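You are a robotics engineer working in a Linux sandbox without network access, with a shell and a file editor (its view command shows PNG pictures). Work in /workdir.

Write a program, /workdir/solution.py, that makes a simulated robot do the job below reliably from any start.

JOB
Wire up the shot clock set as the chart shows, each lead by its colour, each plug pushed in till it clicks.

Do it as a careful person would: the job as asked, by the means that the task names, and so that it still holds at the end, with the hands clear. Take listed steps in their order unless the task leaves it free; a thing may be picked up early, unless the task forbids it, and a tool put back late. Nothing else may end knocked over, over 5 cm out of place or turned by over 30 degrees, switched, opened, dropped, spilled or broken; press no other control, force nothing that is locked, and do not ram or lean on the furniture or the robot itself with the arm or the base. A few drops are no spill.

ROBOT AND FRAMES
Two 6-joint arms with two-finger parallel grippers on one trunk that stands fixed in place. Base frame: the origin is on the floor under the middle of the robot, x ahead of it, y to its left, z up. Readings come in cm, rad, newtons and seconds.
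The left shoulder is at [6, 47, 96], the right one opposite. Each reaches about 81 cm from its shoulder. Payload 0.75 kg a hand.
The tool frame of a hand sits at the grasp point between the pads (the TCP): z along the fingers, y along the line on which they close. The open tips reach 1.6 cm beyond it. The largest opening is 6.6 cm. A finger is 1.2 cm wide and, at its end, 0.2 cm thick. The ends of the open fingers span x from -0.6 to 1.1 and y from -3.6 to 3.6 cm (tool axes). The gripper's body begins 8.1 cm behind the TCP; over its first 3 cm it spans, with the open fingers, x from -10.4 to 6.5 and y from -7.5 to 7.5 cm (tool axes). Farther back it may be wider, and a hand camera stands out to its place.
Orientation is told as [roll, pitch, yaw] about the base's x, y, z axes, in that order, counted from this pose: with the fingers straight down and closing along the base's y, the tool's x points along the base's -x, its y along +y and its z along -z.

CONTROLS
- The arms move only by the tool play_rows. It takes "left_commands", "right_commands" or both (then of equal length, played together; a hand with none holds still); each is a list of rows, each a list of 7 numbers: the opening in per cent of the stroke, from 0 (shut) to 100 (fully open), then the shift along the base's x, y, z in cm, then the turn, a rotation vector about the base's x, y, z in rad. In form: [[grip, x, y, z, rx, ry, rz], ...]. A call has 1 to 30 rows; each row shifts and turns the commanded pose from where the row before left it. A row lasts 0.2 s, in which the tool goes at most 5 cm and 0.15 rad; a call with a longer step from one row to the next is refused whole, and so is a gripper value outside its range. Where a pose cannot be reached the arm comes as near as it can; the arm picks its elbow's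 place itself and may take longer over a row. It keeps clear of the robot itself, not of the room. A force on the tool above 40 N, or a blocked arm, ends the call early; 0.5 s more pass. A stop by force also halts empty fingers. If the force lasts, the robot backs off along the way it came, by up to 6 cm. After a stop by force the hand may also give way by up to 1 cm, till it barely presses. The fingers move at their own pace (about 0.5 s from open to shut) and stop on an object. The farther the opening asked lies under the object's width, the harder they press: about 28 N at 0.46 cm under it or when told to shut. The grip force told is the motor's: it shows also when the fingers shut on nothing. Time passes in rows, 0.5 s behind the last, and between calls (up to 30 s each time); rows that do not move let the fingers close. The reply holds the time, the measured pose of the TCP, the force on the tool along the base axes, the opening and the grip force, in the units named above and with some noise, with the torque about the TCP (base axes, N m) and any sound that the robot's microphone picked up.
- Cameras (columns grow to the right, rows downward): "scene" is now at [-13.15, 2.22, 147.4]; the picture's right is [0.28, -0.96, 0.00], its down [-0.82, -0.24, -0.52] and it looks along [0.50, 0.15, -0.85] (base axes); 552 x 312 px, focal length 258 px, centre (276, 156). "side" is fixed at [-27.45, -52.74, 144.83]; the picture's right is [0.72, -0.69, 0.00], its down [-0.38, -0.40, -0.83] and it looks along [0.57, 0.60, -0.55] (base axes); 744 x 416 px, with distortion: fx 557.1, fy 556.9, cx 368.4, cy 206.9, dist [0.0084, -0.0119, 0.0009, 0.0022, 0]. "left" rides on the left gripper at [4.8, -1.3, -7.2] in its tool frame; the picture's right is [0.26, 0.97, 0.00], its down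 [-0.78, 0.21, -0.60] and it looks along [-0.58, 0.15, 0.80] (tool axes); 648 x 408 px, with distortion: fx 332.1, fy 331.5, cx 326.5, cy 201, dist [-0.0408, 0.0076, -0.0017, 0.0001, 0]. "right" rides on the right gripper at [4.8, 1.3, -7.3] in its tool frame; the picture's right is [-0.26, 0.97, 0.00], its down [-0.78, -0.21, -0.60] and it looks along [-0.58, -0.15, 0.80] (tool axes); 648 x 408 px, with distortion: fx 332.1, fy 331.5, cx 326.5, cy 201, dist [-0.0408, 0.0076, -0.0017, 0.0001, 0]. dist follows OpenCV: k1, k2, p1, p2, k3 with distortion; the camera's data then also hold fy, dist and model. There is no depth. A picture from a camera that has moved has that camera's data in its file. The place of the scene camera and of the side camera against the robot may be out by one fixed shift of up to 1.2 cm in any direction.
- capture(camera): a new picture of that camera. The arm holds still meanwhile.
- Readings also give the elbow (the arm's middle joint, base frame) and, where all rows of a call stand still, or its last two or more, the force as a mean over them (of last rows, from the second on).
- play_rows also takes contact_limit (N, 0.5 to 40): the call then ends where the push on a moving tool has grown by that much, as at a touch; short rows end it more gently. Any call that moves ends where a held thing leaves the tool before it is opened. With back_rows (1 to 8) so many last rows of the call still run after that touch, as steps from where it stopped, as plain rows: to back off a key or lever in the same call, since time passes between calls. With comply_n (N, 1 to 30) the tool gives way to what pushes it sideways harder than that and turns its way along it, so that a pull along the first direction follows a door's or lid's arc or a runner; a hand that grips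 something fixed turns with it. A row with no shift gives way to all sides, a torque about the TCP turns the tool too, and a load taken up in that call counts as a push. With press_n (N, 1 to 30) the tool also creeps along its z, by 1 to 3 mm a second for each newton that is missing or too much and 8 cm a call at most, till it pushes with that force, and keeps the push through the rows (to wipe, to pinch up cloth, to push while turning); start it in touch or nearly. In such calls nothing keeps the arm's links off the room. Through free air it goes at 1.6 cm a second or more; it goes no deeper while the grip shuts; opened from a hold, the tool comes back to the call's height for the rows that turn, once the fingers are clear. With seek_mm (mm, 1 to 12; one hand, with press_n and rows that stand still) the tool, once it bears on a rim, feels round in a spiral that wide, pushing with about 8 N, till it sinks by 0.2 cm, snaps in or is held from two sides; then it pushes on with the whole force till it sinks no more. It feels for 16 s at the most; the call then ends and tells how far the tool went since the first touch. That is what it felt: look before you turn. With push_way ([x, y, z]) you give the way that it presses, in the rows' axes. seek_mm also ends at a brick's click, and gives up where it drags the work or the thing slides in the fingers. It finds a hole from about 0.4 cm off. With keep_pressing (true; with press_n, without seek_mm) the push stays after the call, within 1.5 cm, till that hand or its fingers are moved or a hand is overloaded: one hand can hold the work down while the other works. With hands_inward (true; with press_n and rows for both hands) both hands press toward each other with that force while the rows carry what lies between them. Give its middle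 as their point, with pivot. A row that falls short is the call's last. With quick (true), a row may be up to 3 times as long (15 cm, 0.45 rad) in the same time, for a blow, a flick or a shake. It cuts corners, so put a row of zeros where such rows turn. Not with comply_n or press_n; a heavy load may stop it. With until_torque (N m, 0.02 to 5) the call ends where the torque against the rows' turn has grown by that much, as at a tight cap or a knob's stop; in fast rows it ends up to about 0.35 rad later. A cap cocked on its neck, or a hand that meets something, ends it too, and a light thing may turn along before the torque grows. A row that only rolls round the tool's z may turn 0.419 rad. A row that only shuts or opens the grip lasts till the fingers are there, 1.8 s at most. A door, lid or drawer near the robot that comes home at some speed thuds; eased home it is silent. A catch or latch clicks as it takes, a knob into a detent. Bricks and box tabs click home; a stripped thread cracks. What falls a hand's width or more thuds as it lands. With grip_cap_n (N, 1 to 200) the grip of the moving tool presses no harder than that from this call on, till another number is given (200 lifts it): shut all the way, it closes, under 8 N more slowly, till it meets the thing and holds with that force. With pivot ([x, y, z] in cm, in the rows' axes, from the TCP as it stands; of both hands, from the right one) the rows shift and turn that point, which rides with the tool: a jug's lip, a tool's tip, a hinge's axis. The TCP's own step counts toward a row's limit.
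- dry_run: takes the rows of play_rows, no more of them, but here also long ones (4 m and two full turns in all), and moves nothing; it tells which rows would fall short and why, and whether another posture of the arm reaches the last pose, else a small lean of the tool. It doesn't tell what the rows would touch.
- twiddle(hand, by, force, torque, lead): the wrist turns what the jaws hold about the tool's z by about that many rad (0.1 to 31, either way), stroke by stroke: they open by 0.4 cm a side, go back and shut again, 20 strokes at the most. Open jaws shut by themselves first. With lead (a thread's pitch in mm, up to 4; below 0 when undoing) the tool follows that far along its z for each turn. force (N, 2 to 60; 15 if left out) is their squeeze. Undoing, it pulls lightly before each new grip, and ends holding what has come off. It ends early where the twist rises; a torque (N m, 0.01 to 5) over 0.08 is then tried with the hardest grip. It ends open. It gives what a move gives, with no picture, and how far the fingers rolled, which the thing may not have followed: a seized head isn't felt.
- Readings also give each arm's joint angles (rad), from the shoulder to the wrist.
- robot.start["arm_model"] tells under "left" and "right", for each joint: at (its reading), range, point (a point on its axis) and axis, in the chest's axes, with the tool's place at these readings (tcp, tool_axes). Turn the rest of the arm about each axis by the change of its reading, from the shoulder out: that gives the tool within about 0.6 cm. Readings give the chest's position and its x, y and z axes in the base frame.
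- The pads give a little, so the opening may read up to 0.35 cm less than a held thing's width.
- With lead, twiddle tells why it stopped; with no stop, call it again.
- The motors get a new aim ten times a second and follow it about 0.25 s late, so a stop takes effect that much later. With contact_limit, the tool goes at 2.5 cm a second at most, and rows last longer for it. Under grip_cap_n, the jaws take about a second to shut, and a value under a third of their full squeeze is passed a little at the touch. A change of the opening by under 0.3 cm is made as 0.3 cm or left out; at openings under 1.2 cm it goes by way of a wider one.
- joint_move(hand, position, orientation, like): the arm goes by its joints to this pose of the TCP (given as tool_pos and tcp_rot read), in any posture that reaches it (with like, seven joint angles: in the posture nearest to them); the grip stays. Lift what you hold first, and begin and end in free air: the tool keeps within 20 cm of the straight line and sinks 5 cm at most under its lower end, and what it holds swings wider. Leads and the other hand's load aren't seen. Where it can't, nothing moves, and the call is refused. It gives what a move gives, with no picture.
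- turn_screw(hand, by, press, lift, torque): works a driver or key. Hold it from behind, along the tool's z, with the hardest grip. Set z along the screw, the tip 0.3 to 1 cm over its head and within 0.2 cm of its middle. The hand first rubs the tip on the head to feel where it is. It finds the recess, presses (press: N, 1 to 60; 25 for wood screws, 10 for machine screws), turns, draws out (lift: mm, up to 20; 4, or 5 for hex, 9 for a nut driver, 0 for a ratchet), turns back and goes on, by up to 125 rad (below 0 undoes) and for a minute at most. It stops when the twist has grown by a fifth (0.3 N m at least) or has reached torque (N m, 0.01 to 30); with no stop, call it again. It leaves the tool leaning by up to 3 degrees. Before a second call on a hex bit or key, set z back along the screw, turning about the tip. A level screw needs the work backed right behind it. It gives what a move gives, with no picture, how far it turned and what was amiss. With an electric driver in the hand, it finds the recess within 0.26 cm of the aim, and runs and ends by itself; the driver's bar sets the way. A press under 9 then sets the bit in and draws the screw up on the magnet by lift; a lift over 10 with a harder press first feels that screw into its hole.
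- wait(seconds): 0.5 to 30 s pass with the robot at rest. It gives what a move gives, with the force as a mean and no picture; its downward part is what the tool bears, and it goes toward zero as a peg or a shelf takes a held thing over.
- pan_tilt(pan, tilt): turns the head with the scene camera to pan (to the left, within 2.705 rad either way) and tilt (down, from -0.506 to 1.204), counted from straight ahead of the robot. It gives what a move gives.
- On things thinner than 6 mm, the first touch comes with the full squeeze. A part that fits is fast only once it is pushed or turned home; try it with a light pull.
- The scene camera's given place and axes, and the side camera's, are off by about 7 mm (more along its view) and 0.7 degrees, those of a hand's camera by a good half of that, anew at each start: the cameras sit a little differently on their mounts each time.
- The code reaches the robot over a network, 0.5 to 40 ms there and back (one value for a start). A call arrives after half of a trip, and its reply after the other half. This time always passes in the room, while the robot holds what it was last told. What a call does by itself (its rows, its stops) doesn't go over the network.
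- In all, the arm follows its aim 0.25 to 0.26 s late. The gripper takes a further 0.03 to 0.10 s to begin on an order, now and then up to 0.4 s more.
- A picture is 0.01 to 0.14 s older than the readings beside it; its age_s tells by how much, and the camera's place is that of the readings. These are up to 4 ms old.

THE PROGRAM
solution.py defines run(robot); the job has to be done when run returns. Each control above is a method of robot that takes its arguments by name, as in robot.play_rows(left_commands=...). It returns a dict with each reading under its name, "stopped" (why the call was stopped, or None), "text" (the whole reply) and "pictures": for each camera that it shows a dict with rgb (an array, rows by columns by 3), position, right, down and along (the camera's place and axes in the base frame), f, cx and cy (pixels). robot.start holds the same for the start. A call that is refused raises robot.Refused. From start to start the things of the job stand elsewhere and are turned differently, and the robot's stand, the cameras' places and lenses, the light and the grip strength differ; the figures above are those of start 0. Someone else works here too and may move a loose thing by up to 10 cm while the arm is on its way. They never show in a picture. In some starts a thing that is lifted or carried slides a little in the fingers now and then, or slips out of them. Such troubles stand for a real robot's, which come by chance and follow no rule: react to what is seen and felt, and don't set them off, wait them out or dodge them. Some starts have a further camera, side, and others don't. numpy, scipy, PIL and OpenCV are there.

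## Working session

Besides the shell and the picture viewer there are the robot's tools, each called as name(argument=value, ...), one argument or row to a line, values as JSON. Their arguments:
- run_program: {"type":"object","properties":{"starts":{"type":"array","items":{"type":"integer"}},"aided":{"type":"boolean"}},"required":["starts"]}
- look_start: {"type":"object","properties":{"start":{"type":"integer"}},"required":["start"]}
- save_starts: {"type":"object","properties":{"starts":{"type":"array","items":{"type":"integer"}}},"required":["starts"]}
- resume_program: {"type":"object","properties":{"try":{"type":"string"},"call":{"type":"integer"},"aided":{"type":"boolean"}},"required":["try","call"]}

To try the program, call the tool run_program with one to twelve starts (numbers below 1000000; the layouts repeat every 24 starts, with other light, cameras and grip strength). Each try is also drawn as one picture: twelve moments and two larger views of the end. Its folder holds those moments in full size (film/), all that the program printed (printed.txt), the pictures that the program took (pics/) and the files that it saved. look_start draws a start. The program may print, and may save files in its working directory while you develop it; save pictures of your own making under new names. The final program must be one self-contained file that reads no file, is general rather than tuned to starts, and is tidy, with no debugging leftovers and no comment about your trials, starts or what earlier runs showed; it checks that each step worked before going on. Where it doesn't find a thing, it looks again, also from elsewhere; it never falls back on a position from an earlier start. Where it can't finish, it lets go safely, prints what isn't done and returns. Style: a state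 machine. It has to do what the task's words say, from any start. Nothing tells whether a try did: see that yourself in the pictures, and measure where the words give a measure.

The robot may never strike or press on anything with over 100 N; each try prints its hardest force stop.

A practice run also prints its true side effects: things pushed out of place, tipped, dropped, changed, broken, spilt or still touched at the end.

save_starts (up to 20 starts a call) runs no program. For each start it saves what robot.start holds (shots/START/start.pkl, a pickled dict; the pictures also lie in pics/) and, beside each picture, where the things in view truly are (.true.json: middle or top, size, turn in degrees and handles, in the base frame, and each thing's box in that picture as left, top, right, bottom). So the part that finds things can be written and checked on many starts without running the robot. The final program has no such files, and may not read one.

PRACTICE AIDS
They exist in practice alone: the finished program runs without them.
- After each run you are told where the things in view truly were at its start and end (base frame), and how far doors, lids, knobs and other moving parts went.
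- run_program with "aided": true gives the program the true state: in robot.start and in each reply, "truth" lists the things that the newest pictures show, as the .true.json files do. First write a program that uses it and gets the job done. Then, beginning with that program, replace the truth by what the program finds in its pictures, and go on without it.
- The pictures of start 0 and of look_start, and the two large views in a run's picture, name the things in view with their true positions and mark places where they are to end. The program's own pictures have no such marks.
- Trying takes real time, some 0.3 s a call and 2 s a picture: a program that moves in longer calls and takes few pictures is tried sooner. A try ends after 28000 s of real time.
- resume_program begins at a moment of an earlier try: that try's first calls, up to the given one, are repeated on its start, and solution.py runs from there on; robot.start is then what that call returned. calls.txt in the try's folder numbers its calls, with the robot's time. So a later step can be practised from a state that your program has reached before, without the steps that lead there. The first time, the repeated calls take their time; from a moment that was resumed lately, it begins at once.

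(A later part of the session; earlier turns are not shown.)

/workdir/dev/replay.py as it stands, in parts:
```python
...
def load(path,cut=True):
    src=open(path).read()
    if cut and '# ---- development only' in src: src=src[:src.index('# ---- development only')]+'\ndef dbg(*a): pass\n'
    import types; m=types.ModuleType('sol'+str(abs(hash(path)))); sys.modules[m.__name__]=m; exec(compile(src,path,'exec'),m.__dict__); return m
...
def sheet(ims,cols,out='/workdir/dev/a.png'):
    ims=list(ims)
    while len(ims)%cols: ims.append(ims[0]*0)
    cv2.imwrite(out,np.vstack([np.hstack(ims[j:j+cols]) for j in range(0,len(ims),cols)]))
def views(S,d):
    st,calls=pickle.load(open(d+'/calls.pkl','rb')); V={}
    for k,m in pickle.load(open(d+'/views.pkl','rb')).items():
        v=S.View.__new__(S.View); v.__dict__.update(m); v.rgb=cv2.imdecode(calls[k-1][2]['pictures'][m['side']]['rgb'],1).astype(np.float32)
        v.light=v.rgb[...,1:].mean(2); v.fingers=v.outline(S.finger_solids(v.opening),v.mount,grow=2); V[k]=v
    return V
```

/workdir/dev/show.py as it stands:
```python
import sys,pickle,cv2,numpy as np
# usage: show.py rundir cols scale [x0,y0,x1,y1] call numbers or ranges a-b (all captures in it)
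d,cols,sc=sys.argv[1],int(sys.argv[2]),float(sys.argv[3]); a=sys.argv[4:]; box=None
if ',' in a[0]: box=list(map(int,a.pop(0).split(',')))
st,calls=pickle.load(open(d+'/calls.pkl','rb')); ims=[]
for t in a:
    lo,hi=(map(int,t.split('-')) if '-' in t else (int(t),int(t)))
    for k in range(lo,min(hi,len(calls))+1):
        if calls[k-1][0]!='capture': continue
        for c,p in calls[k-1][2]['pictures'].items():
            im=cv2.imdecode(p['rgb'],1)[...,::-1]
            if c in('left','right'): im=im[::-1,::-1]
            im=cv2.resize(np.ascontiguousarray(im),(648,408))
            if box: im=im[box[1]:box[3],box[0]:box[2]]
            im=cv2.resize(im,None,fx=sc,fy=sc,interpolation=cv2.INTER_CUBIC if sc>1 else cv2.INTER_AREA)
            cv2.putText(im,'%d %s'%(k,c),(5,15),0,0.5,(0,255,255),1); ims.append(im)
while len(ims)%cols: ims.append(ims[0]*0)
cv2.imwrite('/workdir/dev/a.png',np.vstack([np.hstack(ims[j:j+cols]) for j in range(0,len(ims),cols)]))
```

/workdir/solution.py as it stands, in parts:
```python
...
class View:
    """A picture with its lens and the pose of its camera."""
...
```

View /workdir/runs/025_start1/film.png

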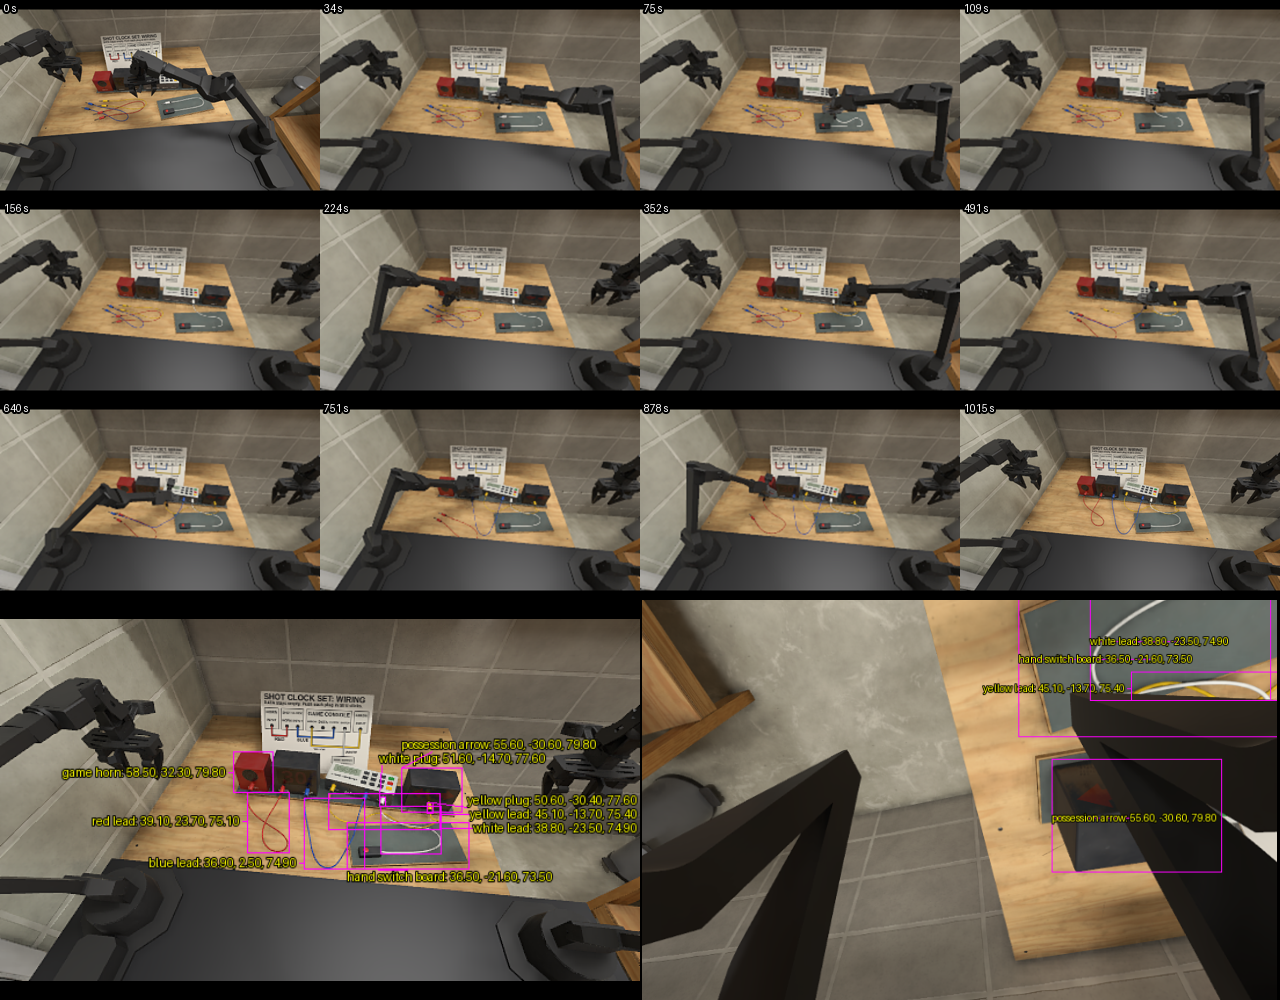

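```bash
cd /workdir && tail -3 runs/025_start1/log.txt; cat > dev/seat.py <<'E'
import re,sys
for d in sys.argv[1:]:
    on=False; line=''; f=''
    for l in open(d+'/log.txt'):
        w=l.split()
        if len(w)<2: continue
        if w[1] in('DOCK','SEAT'): 
            if line: print(line)
            on=True; line=' '.join(w[:4])+':'; f=''; last=None
        elif w[1].isupper() and w[1] not in('HEARD','STOPPED') and on: on=False; print(line,'|',tr); line=''
        elif on and w[1]=='stroke': f=w[2]+'>'
        elif on and w[1]=='HEARD': line+=' SNAP'
        elif on and w[1]=='tip':
            v=re.findall(r'-?\d+\.\d*',l); tr=l[l.index(']')+1:].strip()
            if v[0]!=last: line+=' %s%s'%(f,v[0])+('(%s,%s)'%(v[1],v[2]) if 'DOCK' in line else ''); f=''
            last=v[0]
E
python3 dev/seat.py runs/025_start1; grep -E "depth seen|labels" runs/025_start1/log.txt | awk 'NR>8' | sed -E "s/'(horn|clock|console|arrow) /'/g" | cut -c1-230 | awk 'NR%3==0' | head -20
```

```text
#618 FINISH arrow INPUT right
#619     follow right 13 [ -1. -22. 114.   1.  88.  -0.] miss [-0.46  0.04 -0.98] [ 0.52 -0.63  2.38 -0.51 -1.52  0.15]
#619 END real 1828 cpu 142
#49 DOCK console SWITCH: -4.53(-0.08,-0.28) -0.49(0.02,-0.05) -0.07(0.05,0.08) 0.36(0.,0.08) 0.62(-0.01,0.12) 1.06(0.01,0.09)
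#62 SEAT console SWITCH: 1.06 3.0>1.36 3.0>1.66 3.0>1.84 3.0>1.89 5.0>2.03 5.0>2.15 5.0>2.26 5.0>2.43 5.0>2.57 5.0>2.68 5.0>2.87 5.0>2.95 SNAP 7.0>3.19 3.22 | white [50.4, -16.0, 77.6]/90 game c[56.0, -7.1, 77.3]/-92.0
#174 DOCK arrow INPUT: -4.42(-0.11,-0.07) -0.4(0.05,-0.03) -0.08(0.03,-0.06) 0.31(-0.04,-0.01) 0.4(-0.01,-0.) 0.75(-0.06,0.07)
#187 SEAT arrow INPUT: 0.75 3.0>1. 3.0>1.22 3.0>1.32 3.0>1.43 3.0>1.48 5.0>1.69 5.0>1.85 5.0>1.91 7.0>2.14 7.0>2.26 7.0>2.41 7.0>2.5 7.0>2.62 7.0>2.72 7.0>2.85 7.0>2.97 7.0>3.12 SNAP 7.0>3.22 3.35 | yellow[50.0, -30.5, 77.7]/90 posses[55.0, -30.6, 79.8]/-92.0
#279 DOCK console CLOCK: -4.51(-0.06,-0.25) -0.41(-0.04,-0.03) -0.05(-0.05,-0.02) 0.23(-0.04,0.09) 0.47(-0.06,0.11) 0.87(-0.07,0.13)
#292 SEAT console CLOCK: 0.87 3.0>1.14 3.0>1.32 3.0>1.47 3.0>1.6 3.0>1.72 3.0>1.75 5.0>1.88 5.0>2.05 5.0>2.23 5.0>2.36 5.0>2.53 5.0>2.69 5.0>2.86 SNAP 5.0>3. 3.14 | blue p[50.9, -10.0, 77.6]/90 game c[56.2, -7.1, 77.3]/-92.0
#340 DOCK console ARROW: -4.5(-0.21,0.6) -0.26(-0.09,0.03) 0.06(-0.04,0.02) 0.3(-0.03,0.04) 0.57(0.06,0.04) 1.04(0.08,0.04)
#353 SEAT console ARROW: 1.04 3.0>1.25 3.0>1.4 3.0>1.48 5.0>1.75 5.0>1.91 5.0>2.02 5.0>2.06 7.0>2.37 7.0>2.5 7.0>2.67 7.0>3.02 7.0>3.16 7.0>3.52 7.0>4.31 | yellow[52.3, 2.4, 77.6]/90 game c[57.1, -7.1, 77.3]/-96.0
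#387 SEAT console ARROW: 2.59 3.0>2.6 5.0>2.72 5.0>2.75 7.0>2.93 7.0>3.32 7.0>3.63 7.0>4.02 SNAP 7.0>4.18 4.77 | yellow[55.0, 2.8, 77.7]/90 game c[58.2, -7.1, 77.3]/-102.0
#430 DOCK clock INPUT: -4.55(-0.08,0.33) -0.42(0.01,0.03) -0.05(0.04,-0.03) 0.15(-0.01,0.) 0.17(-0.01,-0.) 0.54(-0.01,0.1) 0.81(-0.03,0.12)
#444 SEAT clock INPUT: 0.81 3.0>0.98 3.0>1.16 3.0>1.18 5.0>1.36 5.0>1.42 7.0>1.61 7.0>1.78 7.0>2.01 7.0>2.11 7.0>2.23 7.0>2.25 7.75>2.37 7.75>2.42 8.5>2.61 8.5>2.65 9.25>2.97 9.25>3.04 10.0>3.17 10.0>3.22 10.5>3.39 10.5>3.48 10.5>3.56 10.5>3.65 SNAP 10.5>3.78 3.83 | blue p[52.5, 11.8, 77.7]/90 shot c[57.5, 16.3, 80.8]/-90.0 shot c[56.9, -0.7, 73.5]/-92.0
#501 DOCK horn INPUT: -4.53(-0.2,0.08) -0.44(-0.05,-0.04) -0.07(-0.01,0.01) 0.25(0.07,0.08) 0.53(-0.,0.08) 0.75(0.,0.06)
#514 SEAT horn INPUT: 0.75 3.0>1.03 3.0>1.36 3.0>1.54 3.0>1.79 3.0>1.94 3.0>2.09 3.0>2.14 5.0>1.9 7.0>2.11 7.0>2.26 7.0>2.35 7.0>2.51 7.0>2.63 7.0>2.78 7.0>2.87 7.75>2.92 8.5>3.02 SNAP 8.5>3.18 3.29 | red pl[53.3, 32.5, 77.6]/90 game h[58.3, 32.3, 79.8]/-92.0
#564 DOCK clock HORN: -4.61(-0.21,0.01) -0.39(0.16,0.01) 0.(-0.08,0.08) 0.33(-0.1,0.03) 0.69(-0.01,0.05) 1.15(-0.01,0.07)
#577 SEAT clock HORN: 1.15 3.0>1.26 3.0>1.41 3.0>1.56 3.0>1.81 3.0>1.93 3.0>2.04 3.0>2.07 5.0>2.06 7.0>2.13 7.75>2.25 7.75>2.4 7.75>2.57 7.75>2.67 7.75>2.85 7.75>2.97 SNAP 7.75>2.89 3.21 | red pl[53.2, 21.0, 77.7]/90 shot c[58.1, 16.4, 80.8]/-92.0 shot c[57.1, -0.7, 73.5]/-92.0
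#53     labels {'SWITCH': 1, 'INPUT': 1} [51.26 -0.34  0.09] [ 0.01 -0.16 -2.22] [-0.1 -0.1  0.1  0.4 -0.1 -2.7] [ 0.  0. -0.  0. -0.  0.  0. -0.]
#83     depth seen [ 3.06 -0.04  0.08]
#178     labels {'INPUT': 1} [51.24 -0.37  0.1 ] [-0.02 -0.17 -2.21] [-0.  -0.2  0.2  0.4 -0.1 -2.6] [ 0.    0.   -0.    0.    0.05 -0.01  0.02 -0.  ]
#214     depth seen [ 3.06 -0.02  0.07]
#283     labels {'ARROW': 2, 'CLOCK': 1} [51.29 -0.35  0.11] [-0.03 -0.24 -2.17] [-0.  -0.1  0.1  0.5  0.  -2.7] [ 0.    0.   -0.    0.    0.12 -0.02  0.2  -0.04]
#314     depth seen [ 3.07 -0.04  0.11]
#344     labels {'HORN': 2, 'ARROW': 1, 'DATA': 3, 'CLOCK': 4} [51.31 -0.38  0.11] [-0.01 -0.21 -2.16] [ 0.7  0.1 -0.1 -2.   0.4 -1. ] [ 0.    0.   -0.    0.    0.27  0.11  0.19 -0.01]
#374     labels {'HORN': 1, 'INPUT': 6, 'ARROW': 1, 'DATA': 5, 'CLOCK': 3} [51.34 -0.38  0.13] [-0.01 -0.2  -2.13] [ 0.8 -0.  -0.  -1.9  0.5 -1.1] [ 0.    0.    0.    0.    1.09  0.09  0.17 -0.02]
#377     depth seen [2.56 0.07 0.06]
#403     labels {'INPUT': 6} [51.39 -0.41  0.12] [-0.02 -0.21 -2.15] [ 0.9 -0.  -0.  -1.9  0.5 -1.1] [ 0.    0.    0.    0.    1.07  0.08  0.15 -0.02]
#412     labels {'INPUT': 6, 'HORN': 3, 'INPUT': 6, 'DATA': 5} [51.41 -0.42  0.12] [-0.02 -0.19 -2.16] [ 0.9 -0.  -0.  -1.8  0.5 -1.1] [ 0.    0.    0.03  0.    2.15  0.11  0.15 -0.02]
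#437     labels {'INPUT': 5, 'HORN': 2, 'INPUT': 1, 'DATA': 1} [51.44 -0.44  0.12] [-0.02 -0.17 -2.2 ] [ 0.9 -0.  -0.  -1.9  0.5 -1.1] [ 0.    0.    0.03  0.    2.16  0.1   0.15 -0.02]
#478     depth seen [ 3.03 -0.01  0.06]
#505     labels {'INPUT': 1, 'HORN': 3} [51.47 -0.41  0.13] [ 0.   -0.14 -2.27] [ 0.9 -0.1  0.1 -1.9  0.5 -1.3] [ 0.07 -0.01  0.51 -0.05  2.15  0.08  0.16 -0.02]
#541     depth seen [ 3.03 -0.11  0.02]
#568     labels {'INPUT': 4, 'HORN': 1} [51.49 -0.41  0.13] [-0.   -0.14 -2.3 ] [ 0.9 -0.1  0.1 -1.8  0.5 -1.3] [ 0.56 -0.05  0.54 -0.08  2.14  0.07  0.16 -0.02]
#602     depth seen [2.99 0.01 0.05]
#607     labels {'INPUT': 2, 'HORN': 1, 'INPUT': 1, 'ARROW': 3} [51.55 -0.43  0.15] [ 0.01 -0.17 -2.34] [ 1.  -0.1  0.  -1.8  0.6 -1.4] [ 0.63 -0.08  0.8  -0.    2.14  0.06  0.16 -0.02]
#609     depth seen [3.03 0.02 0.05]
#614     labels {'DATA': 4, 'CLOCK': 2, 'SWITCH': 2} [51.62 -0.41  0.17] [ 0.01 -0.18 -2.32] [-0.  -0.3  0.1  0.8  0.5 -2.7] [ 0.61 -0.06  0.81  0.03  2.36  0.06  0.14 -0.03]
```

```bash
cd /workdir && awk '/^#84 SEARCH/,/^#127 SCOUT/' runs/025_start1/log.txt | grep -E "cand|options" | cut -c1-200; python3 dev/show.py runs/025_start1 4 0.55 85-127
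```

```text
#125       cand 0.92 0.93 [40.26 30.68 73.96] -93
#125     options [('left', np.float64(7.89), array([30. ,  0. ,  0. , -2.3,  3. ]), np.False_), ('right', np.float64(inf), array([30. ,  0. ,  0. , -1.9,  3. ]), np.True_)]
#127       cand 1.22 0.98 [44.4  33.28 73.93] 87
#127       cand 0.93 0.98 [40.44 33.51 74.04] 87
#127     options [('left', np.float64(5.16), array([ 30. ,   0. , -12. ,  -1.9,   3. ]), np.False_), ('right', np.float64(inf), array([30. ,  0. ,  0. , -1.9,  3. ]), np.True_)]
#127     options [('left', np.float64(7.34), array([30. ,  0. ,  0. , -1.9,  3. ]), np.False_), ('right', np.float64(inf), array([30. ,  0. ,  0. , -1.9,  3. ]), np.True_)]
```

View /workdir/dev/a.png

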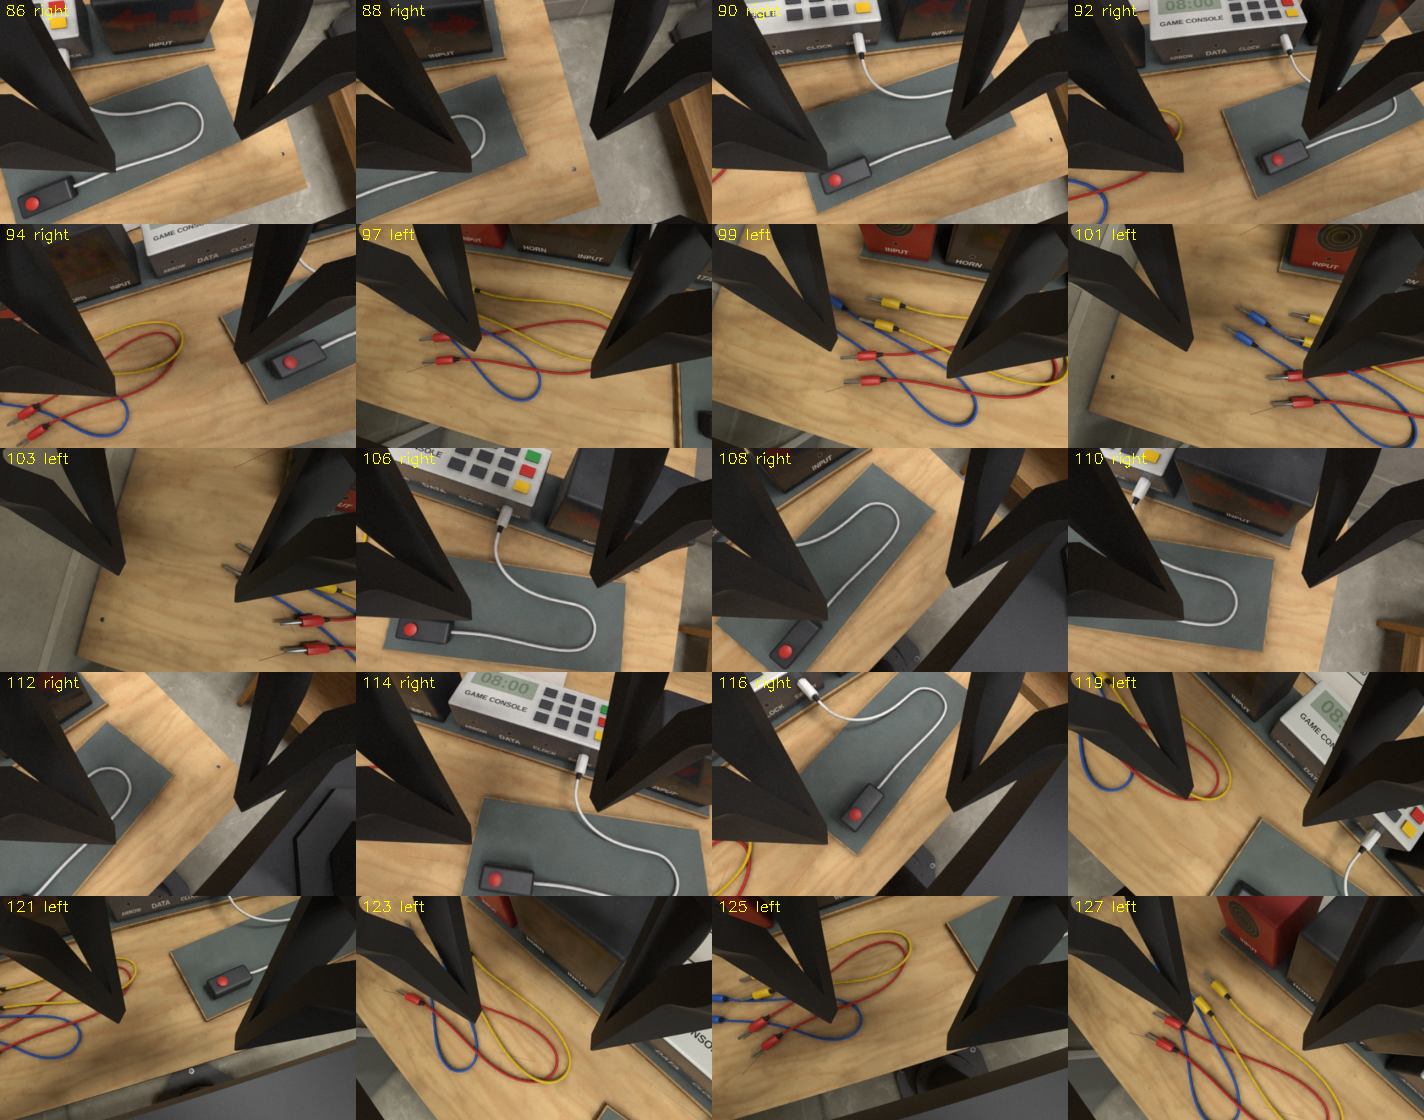

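```bash
cd /workdir && cat > dev/c1.py <<'E'
import pickle,numpy as np,sys,time,json,glob
sys.path.insert(0,'dev')
from replay import *
S=load('solution.py'); rows=[]
def feats(p):
    r,g,b=p.T; return np.stack([(np.minimum(g,r)-b)/(g+10),g/(r+1),(r-np.maximum(g,b))/(r+12),(b-r)/(b+15),(r-b)/(r+10)],-1)
for k in range(40):
    st=pickle.load(open('shots/%d/start.pkl'%k,'rb'))
    for cam in ('left','right'):
        v=S.View(st['pictures'][cam]); T=json.load(open('shots/%d/pics/000_%s.true.json'%(k,cam)))['things']; im=cv2.GaussianBlur(v.rgb,(0,0),.7)
        F=feats(im.reshape(-1,3)); warm=(F[:,4]>.25)&(im.reshape(-1,3)[:,0]>70)
        if warm.mean()<.05: continue
        out=''
        for c,j in (('yellow',0),('red',2),('blue',3)):
            for t in T:
                if t['name']==c+' plug':
                    l,tp,r,b=t['box']; f=F[:,j].reshape(im.shape[:2])[tp:b,l:r].ravel()
                    if len(f)>150: out+=' %s %.2f/%.2f'%(c[0],*np.percentile(f,[85,97])); break
        if out: print(k,cam[0],'wood y',np.percentile(F[warm,0],[50,90]),'g/r',np.percentile(F[warm,1],[10,50]),'red',np.percentile(F[warm,2],[50,90]),out)
E
python3 dev/c1.py | head -34
```

```text
0 l wood y [0.32 0.35] g/r [0.74 0.8 ] red [0.18 0.23]  y 0.62/0.75 r 0.10/0.10 b 0.47/0.54Traceback (most recent call last):
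  File "/workdir/dev/c1.py", line 17, in <module>
    l,tp,r,b=t['box']; f=F[:,j].reshape(im.shape[:2])[tp:b,l:r].ravel()
             ~^^^^^^^
KeyError: 'box'
```

```bash
cd /workdir && sed -i "s/if t\['name'\]==c+' plug':/if t['name']==c+' plug' and 'box' in t:/" dev/c1.py && python3 dev/c1.py | head -30; cat > dev/c2.py <<'E'
import pickle,numpy as np,sys
sys.path.insert(0,'dev')
from replay import *
S=load('solution.py'); V=views(S,'runs/025_start1'); ims=[]
for k in (99,127,131):
    v=V[k]; r,g,b=np.moveaxis(cv2.GaussianBlur(v.rgb,(0,0),.7),-1,0); y=(np.minimum(g,r)-b)/(g+10)
    ims.append(np.ascontiguousarray(v.rgb[::-1,::-1,::-1]).astype(np.uint8)); ims.append(cv2.applyColorMap((np.clip(y,0,1)*255).astype(np.uint8)[::-1,::-1],cv2.COLORMAP_JET))
sheet(ims,2)
E
python3 dev/c2.py
```

```text
0 l wood y [0.32 0.35] g/r [0.74 0.8 ] red [0.18 0.23]  y 0.62/0.75 r 0.10/0.10 b 0.47/0.54
1 l wood y [0.32 0.34] g/r [0.62 0.79] red [0.19 0.34]  y 0.63/0.75 r 0.62/0.68 b 0.44/0.58
1 r wood y [0.28 0.31] g/r [0.75 0.79] red [0.19 0.23]  y 0.73/0.79
2 l wood y [0.27 0.3 ] g/r [0.75 0.83] red [0.16 0.21]  y 0.61/0.69 r 0.52/0.64
3 l wood y [0.29 0.32] g/r [0.78 0.85] red [0.14 0.19]  y 0.67/0.76 r 0.61/0.66 b 0.58/0.63
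4 l wood y [0.33 0.35] g/r [0.74 0.8 ] red [0.19 0.22]  y 0.57/0.71
5 l wood y [0.29 0.33] g/r [0.71 0.8 ] red [0.19 0.25]  y 0.55/0.68 r 0.51/0.61 b 0.49/0.57
5 r wood y [0.28 0.31] g/r [0.76 0.82] red [0.17 0.21]  r 0.62/0.66
6 l wood y [0.28 0.31] g/r [0.76 0.83] red [0.16 0.2 ]  y 0.60/0.71
7 l wood y [0.32 0.35] g/r [0.67 0.77] red [0.21 0.28]  y 0.68/0.78 r 0.59/0.69
9 l wood y [0.33 0.35] g/r [0.68 0.75] red [0.23 0.28]  y 0.69/0.75 r 0.60/0.69 b 0.52/0.60
10 l wood y [0.32 0.35] g/r [0.7  0.78] red [0.2  0.26]  y 0.61/0.77 r 0.11/0.12
11 l wood y [0.34 0.37] g/r [0.71 0.81] red [0.17 0.25]  y 0.66/0.76 r 0.57/0.67
12 l wood y [0.33 0.37] g/r [0.73 0.81] red [0.17 0.23]  y 0.63/0.75 r 0.55/0.65
13 l wood y [0.31 0.34] g/r [0.73 0.78] red [0.2  0.24]  y 0.58/0.76
14 l wood y [0.33 0.37] g/r [0.72 0.8 ] red [0.18 0.23]  y 0.63/0.75
15 l wood y [0.29 0.33] g/r [0.74 0.82] red [0.16 0.22]  y 0.63/0.75
16 l wood y [0.33 0.37] g/r [0.75 0.8 ] red [0.18 0.22]  y 0.62/0.70 r 0.15/0.16
17 l wood y [0.29 0.32] g/r [0.68 0.79] red [0.19 0.28]  y 0.55/0.70 r 0.10/0.10
17 r wood y [0.31 0.35] g/r [0.73 0.76] red [0.22 0.25]  y 0.66/0.76
18 l wood y [0.31 0.34] g/r [0.49 0.79] red [0.19 0.46]  y 0.59/0.75
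19 l wood y [0.32 0.35] g/r [0.7  0.78] red [0.21 0.26]  y 0.68/0.78 r 0.58/0.67
20 l wood y [0.29 0.33] g/r [0.76 0.83] red [0.15 0.21]  y 0.61/0.69 b 0.55/0.61
21 l wood y [0.3  0.34] g/r [0.54 0.81] red [0.18 0.41]  y 0.59/0.73
22 l wood y [0.28 0.31] g/r [0.74 0.82] red [0.16 0.22]  y 0.57/0.74 r 0.58/0.66
23 l wood y [0.29 0.32] g/r [0.75 0.81] red [0.17 0.21]  y 0.68/0.75 r 0.57/0.65
24 l wood y [0.34 0.36] g/r [0.75 0.79] red [0.19 0.22]  y 0.66/0.77 b -0.23/-0.21
25 l wood y [0.32 0.36] g/r [0.69 0.75] red [0.23 0.27]  y 0.65/0.76 r 0.66/0.70 b 0.36/0.53
25 r wood y [0.31 0.34] g/r [0.76 0.8 ] red [0.18 0.21]  y 0.75/0.79
26 l wood y [0.3  0.34] g/r [0.74 0.8 ] red [0.18 0.23]  y 0.62/0.71 r 0.09/0.10
```

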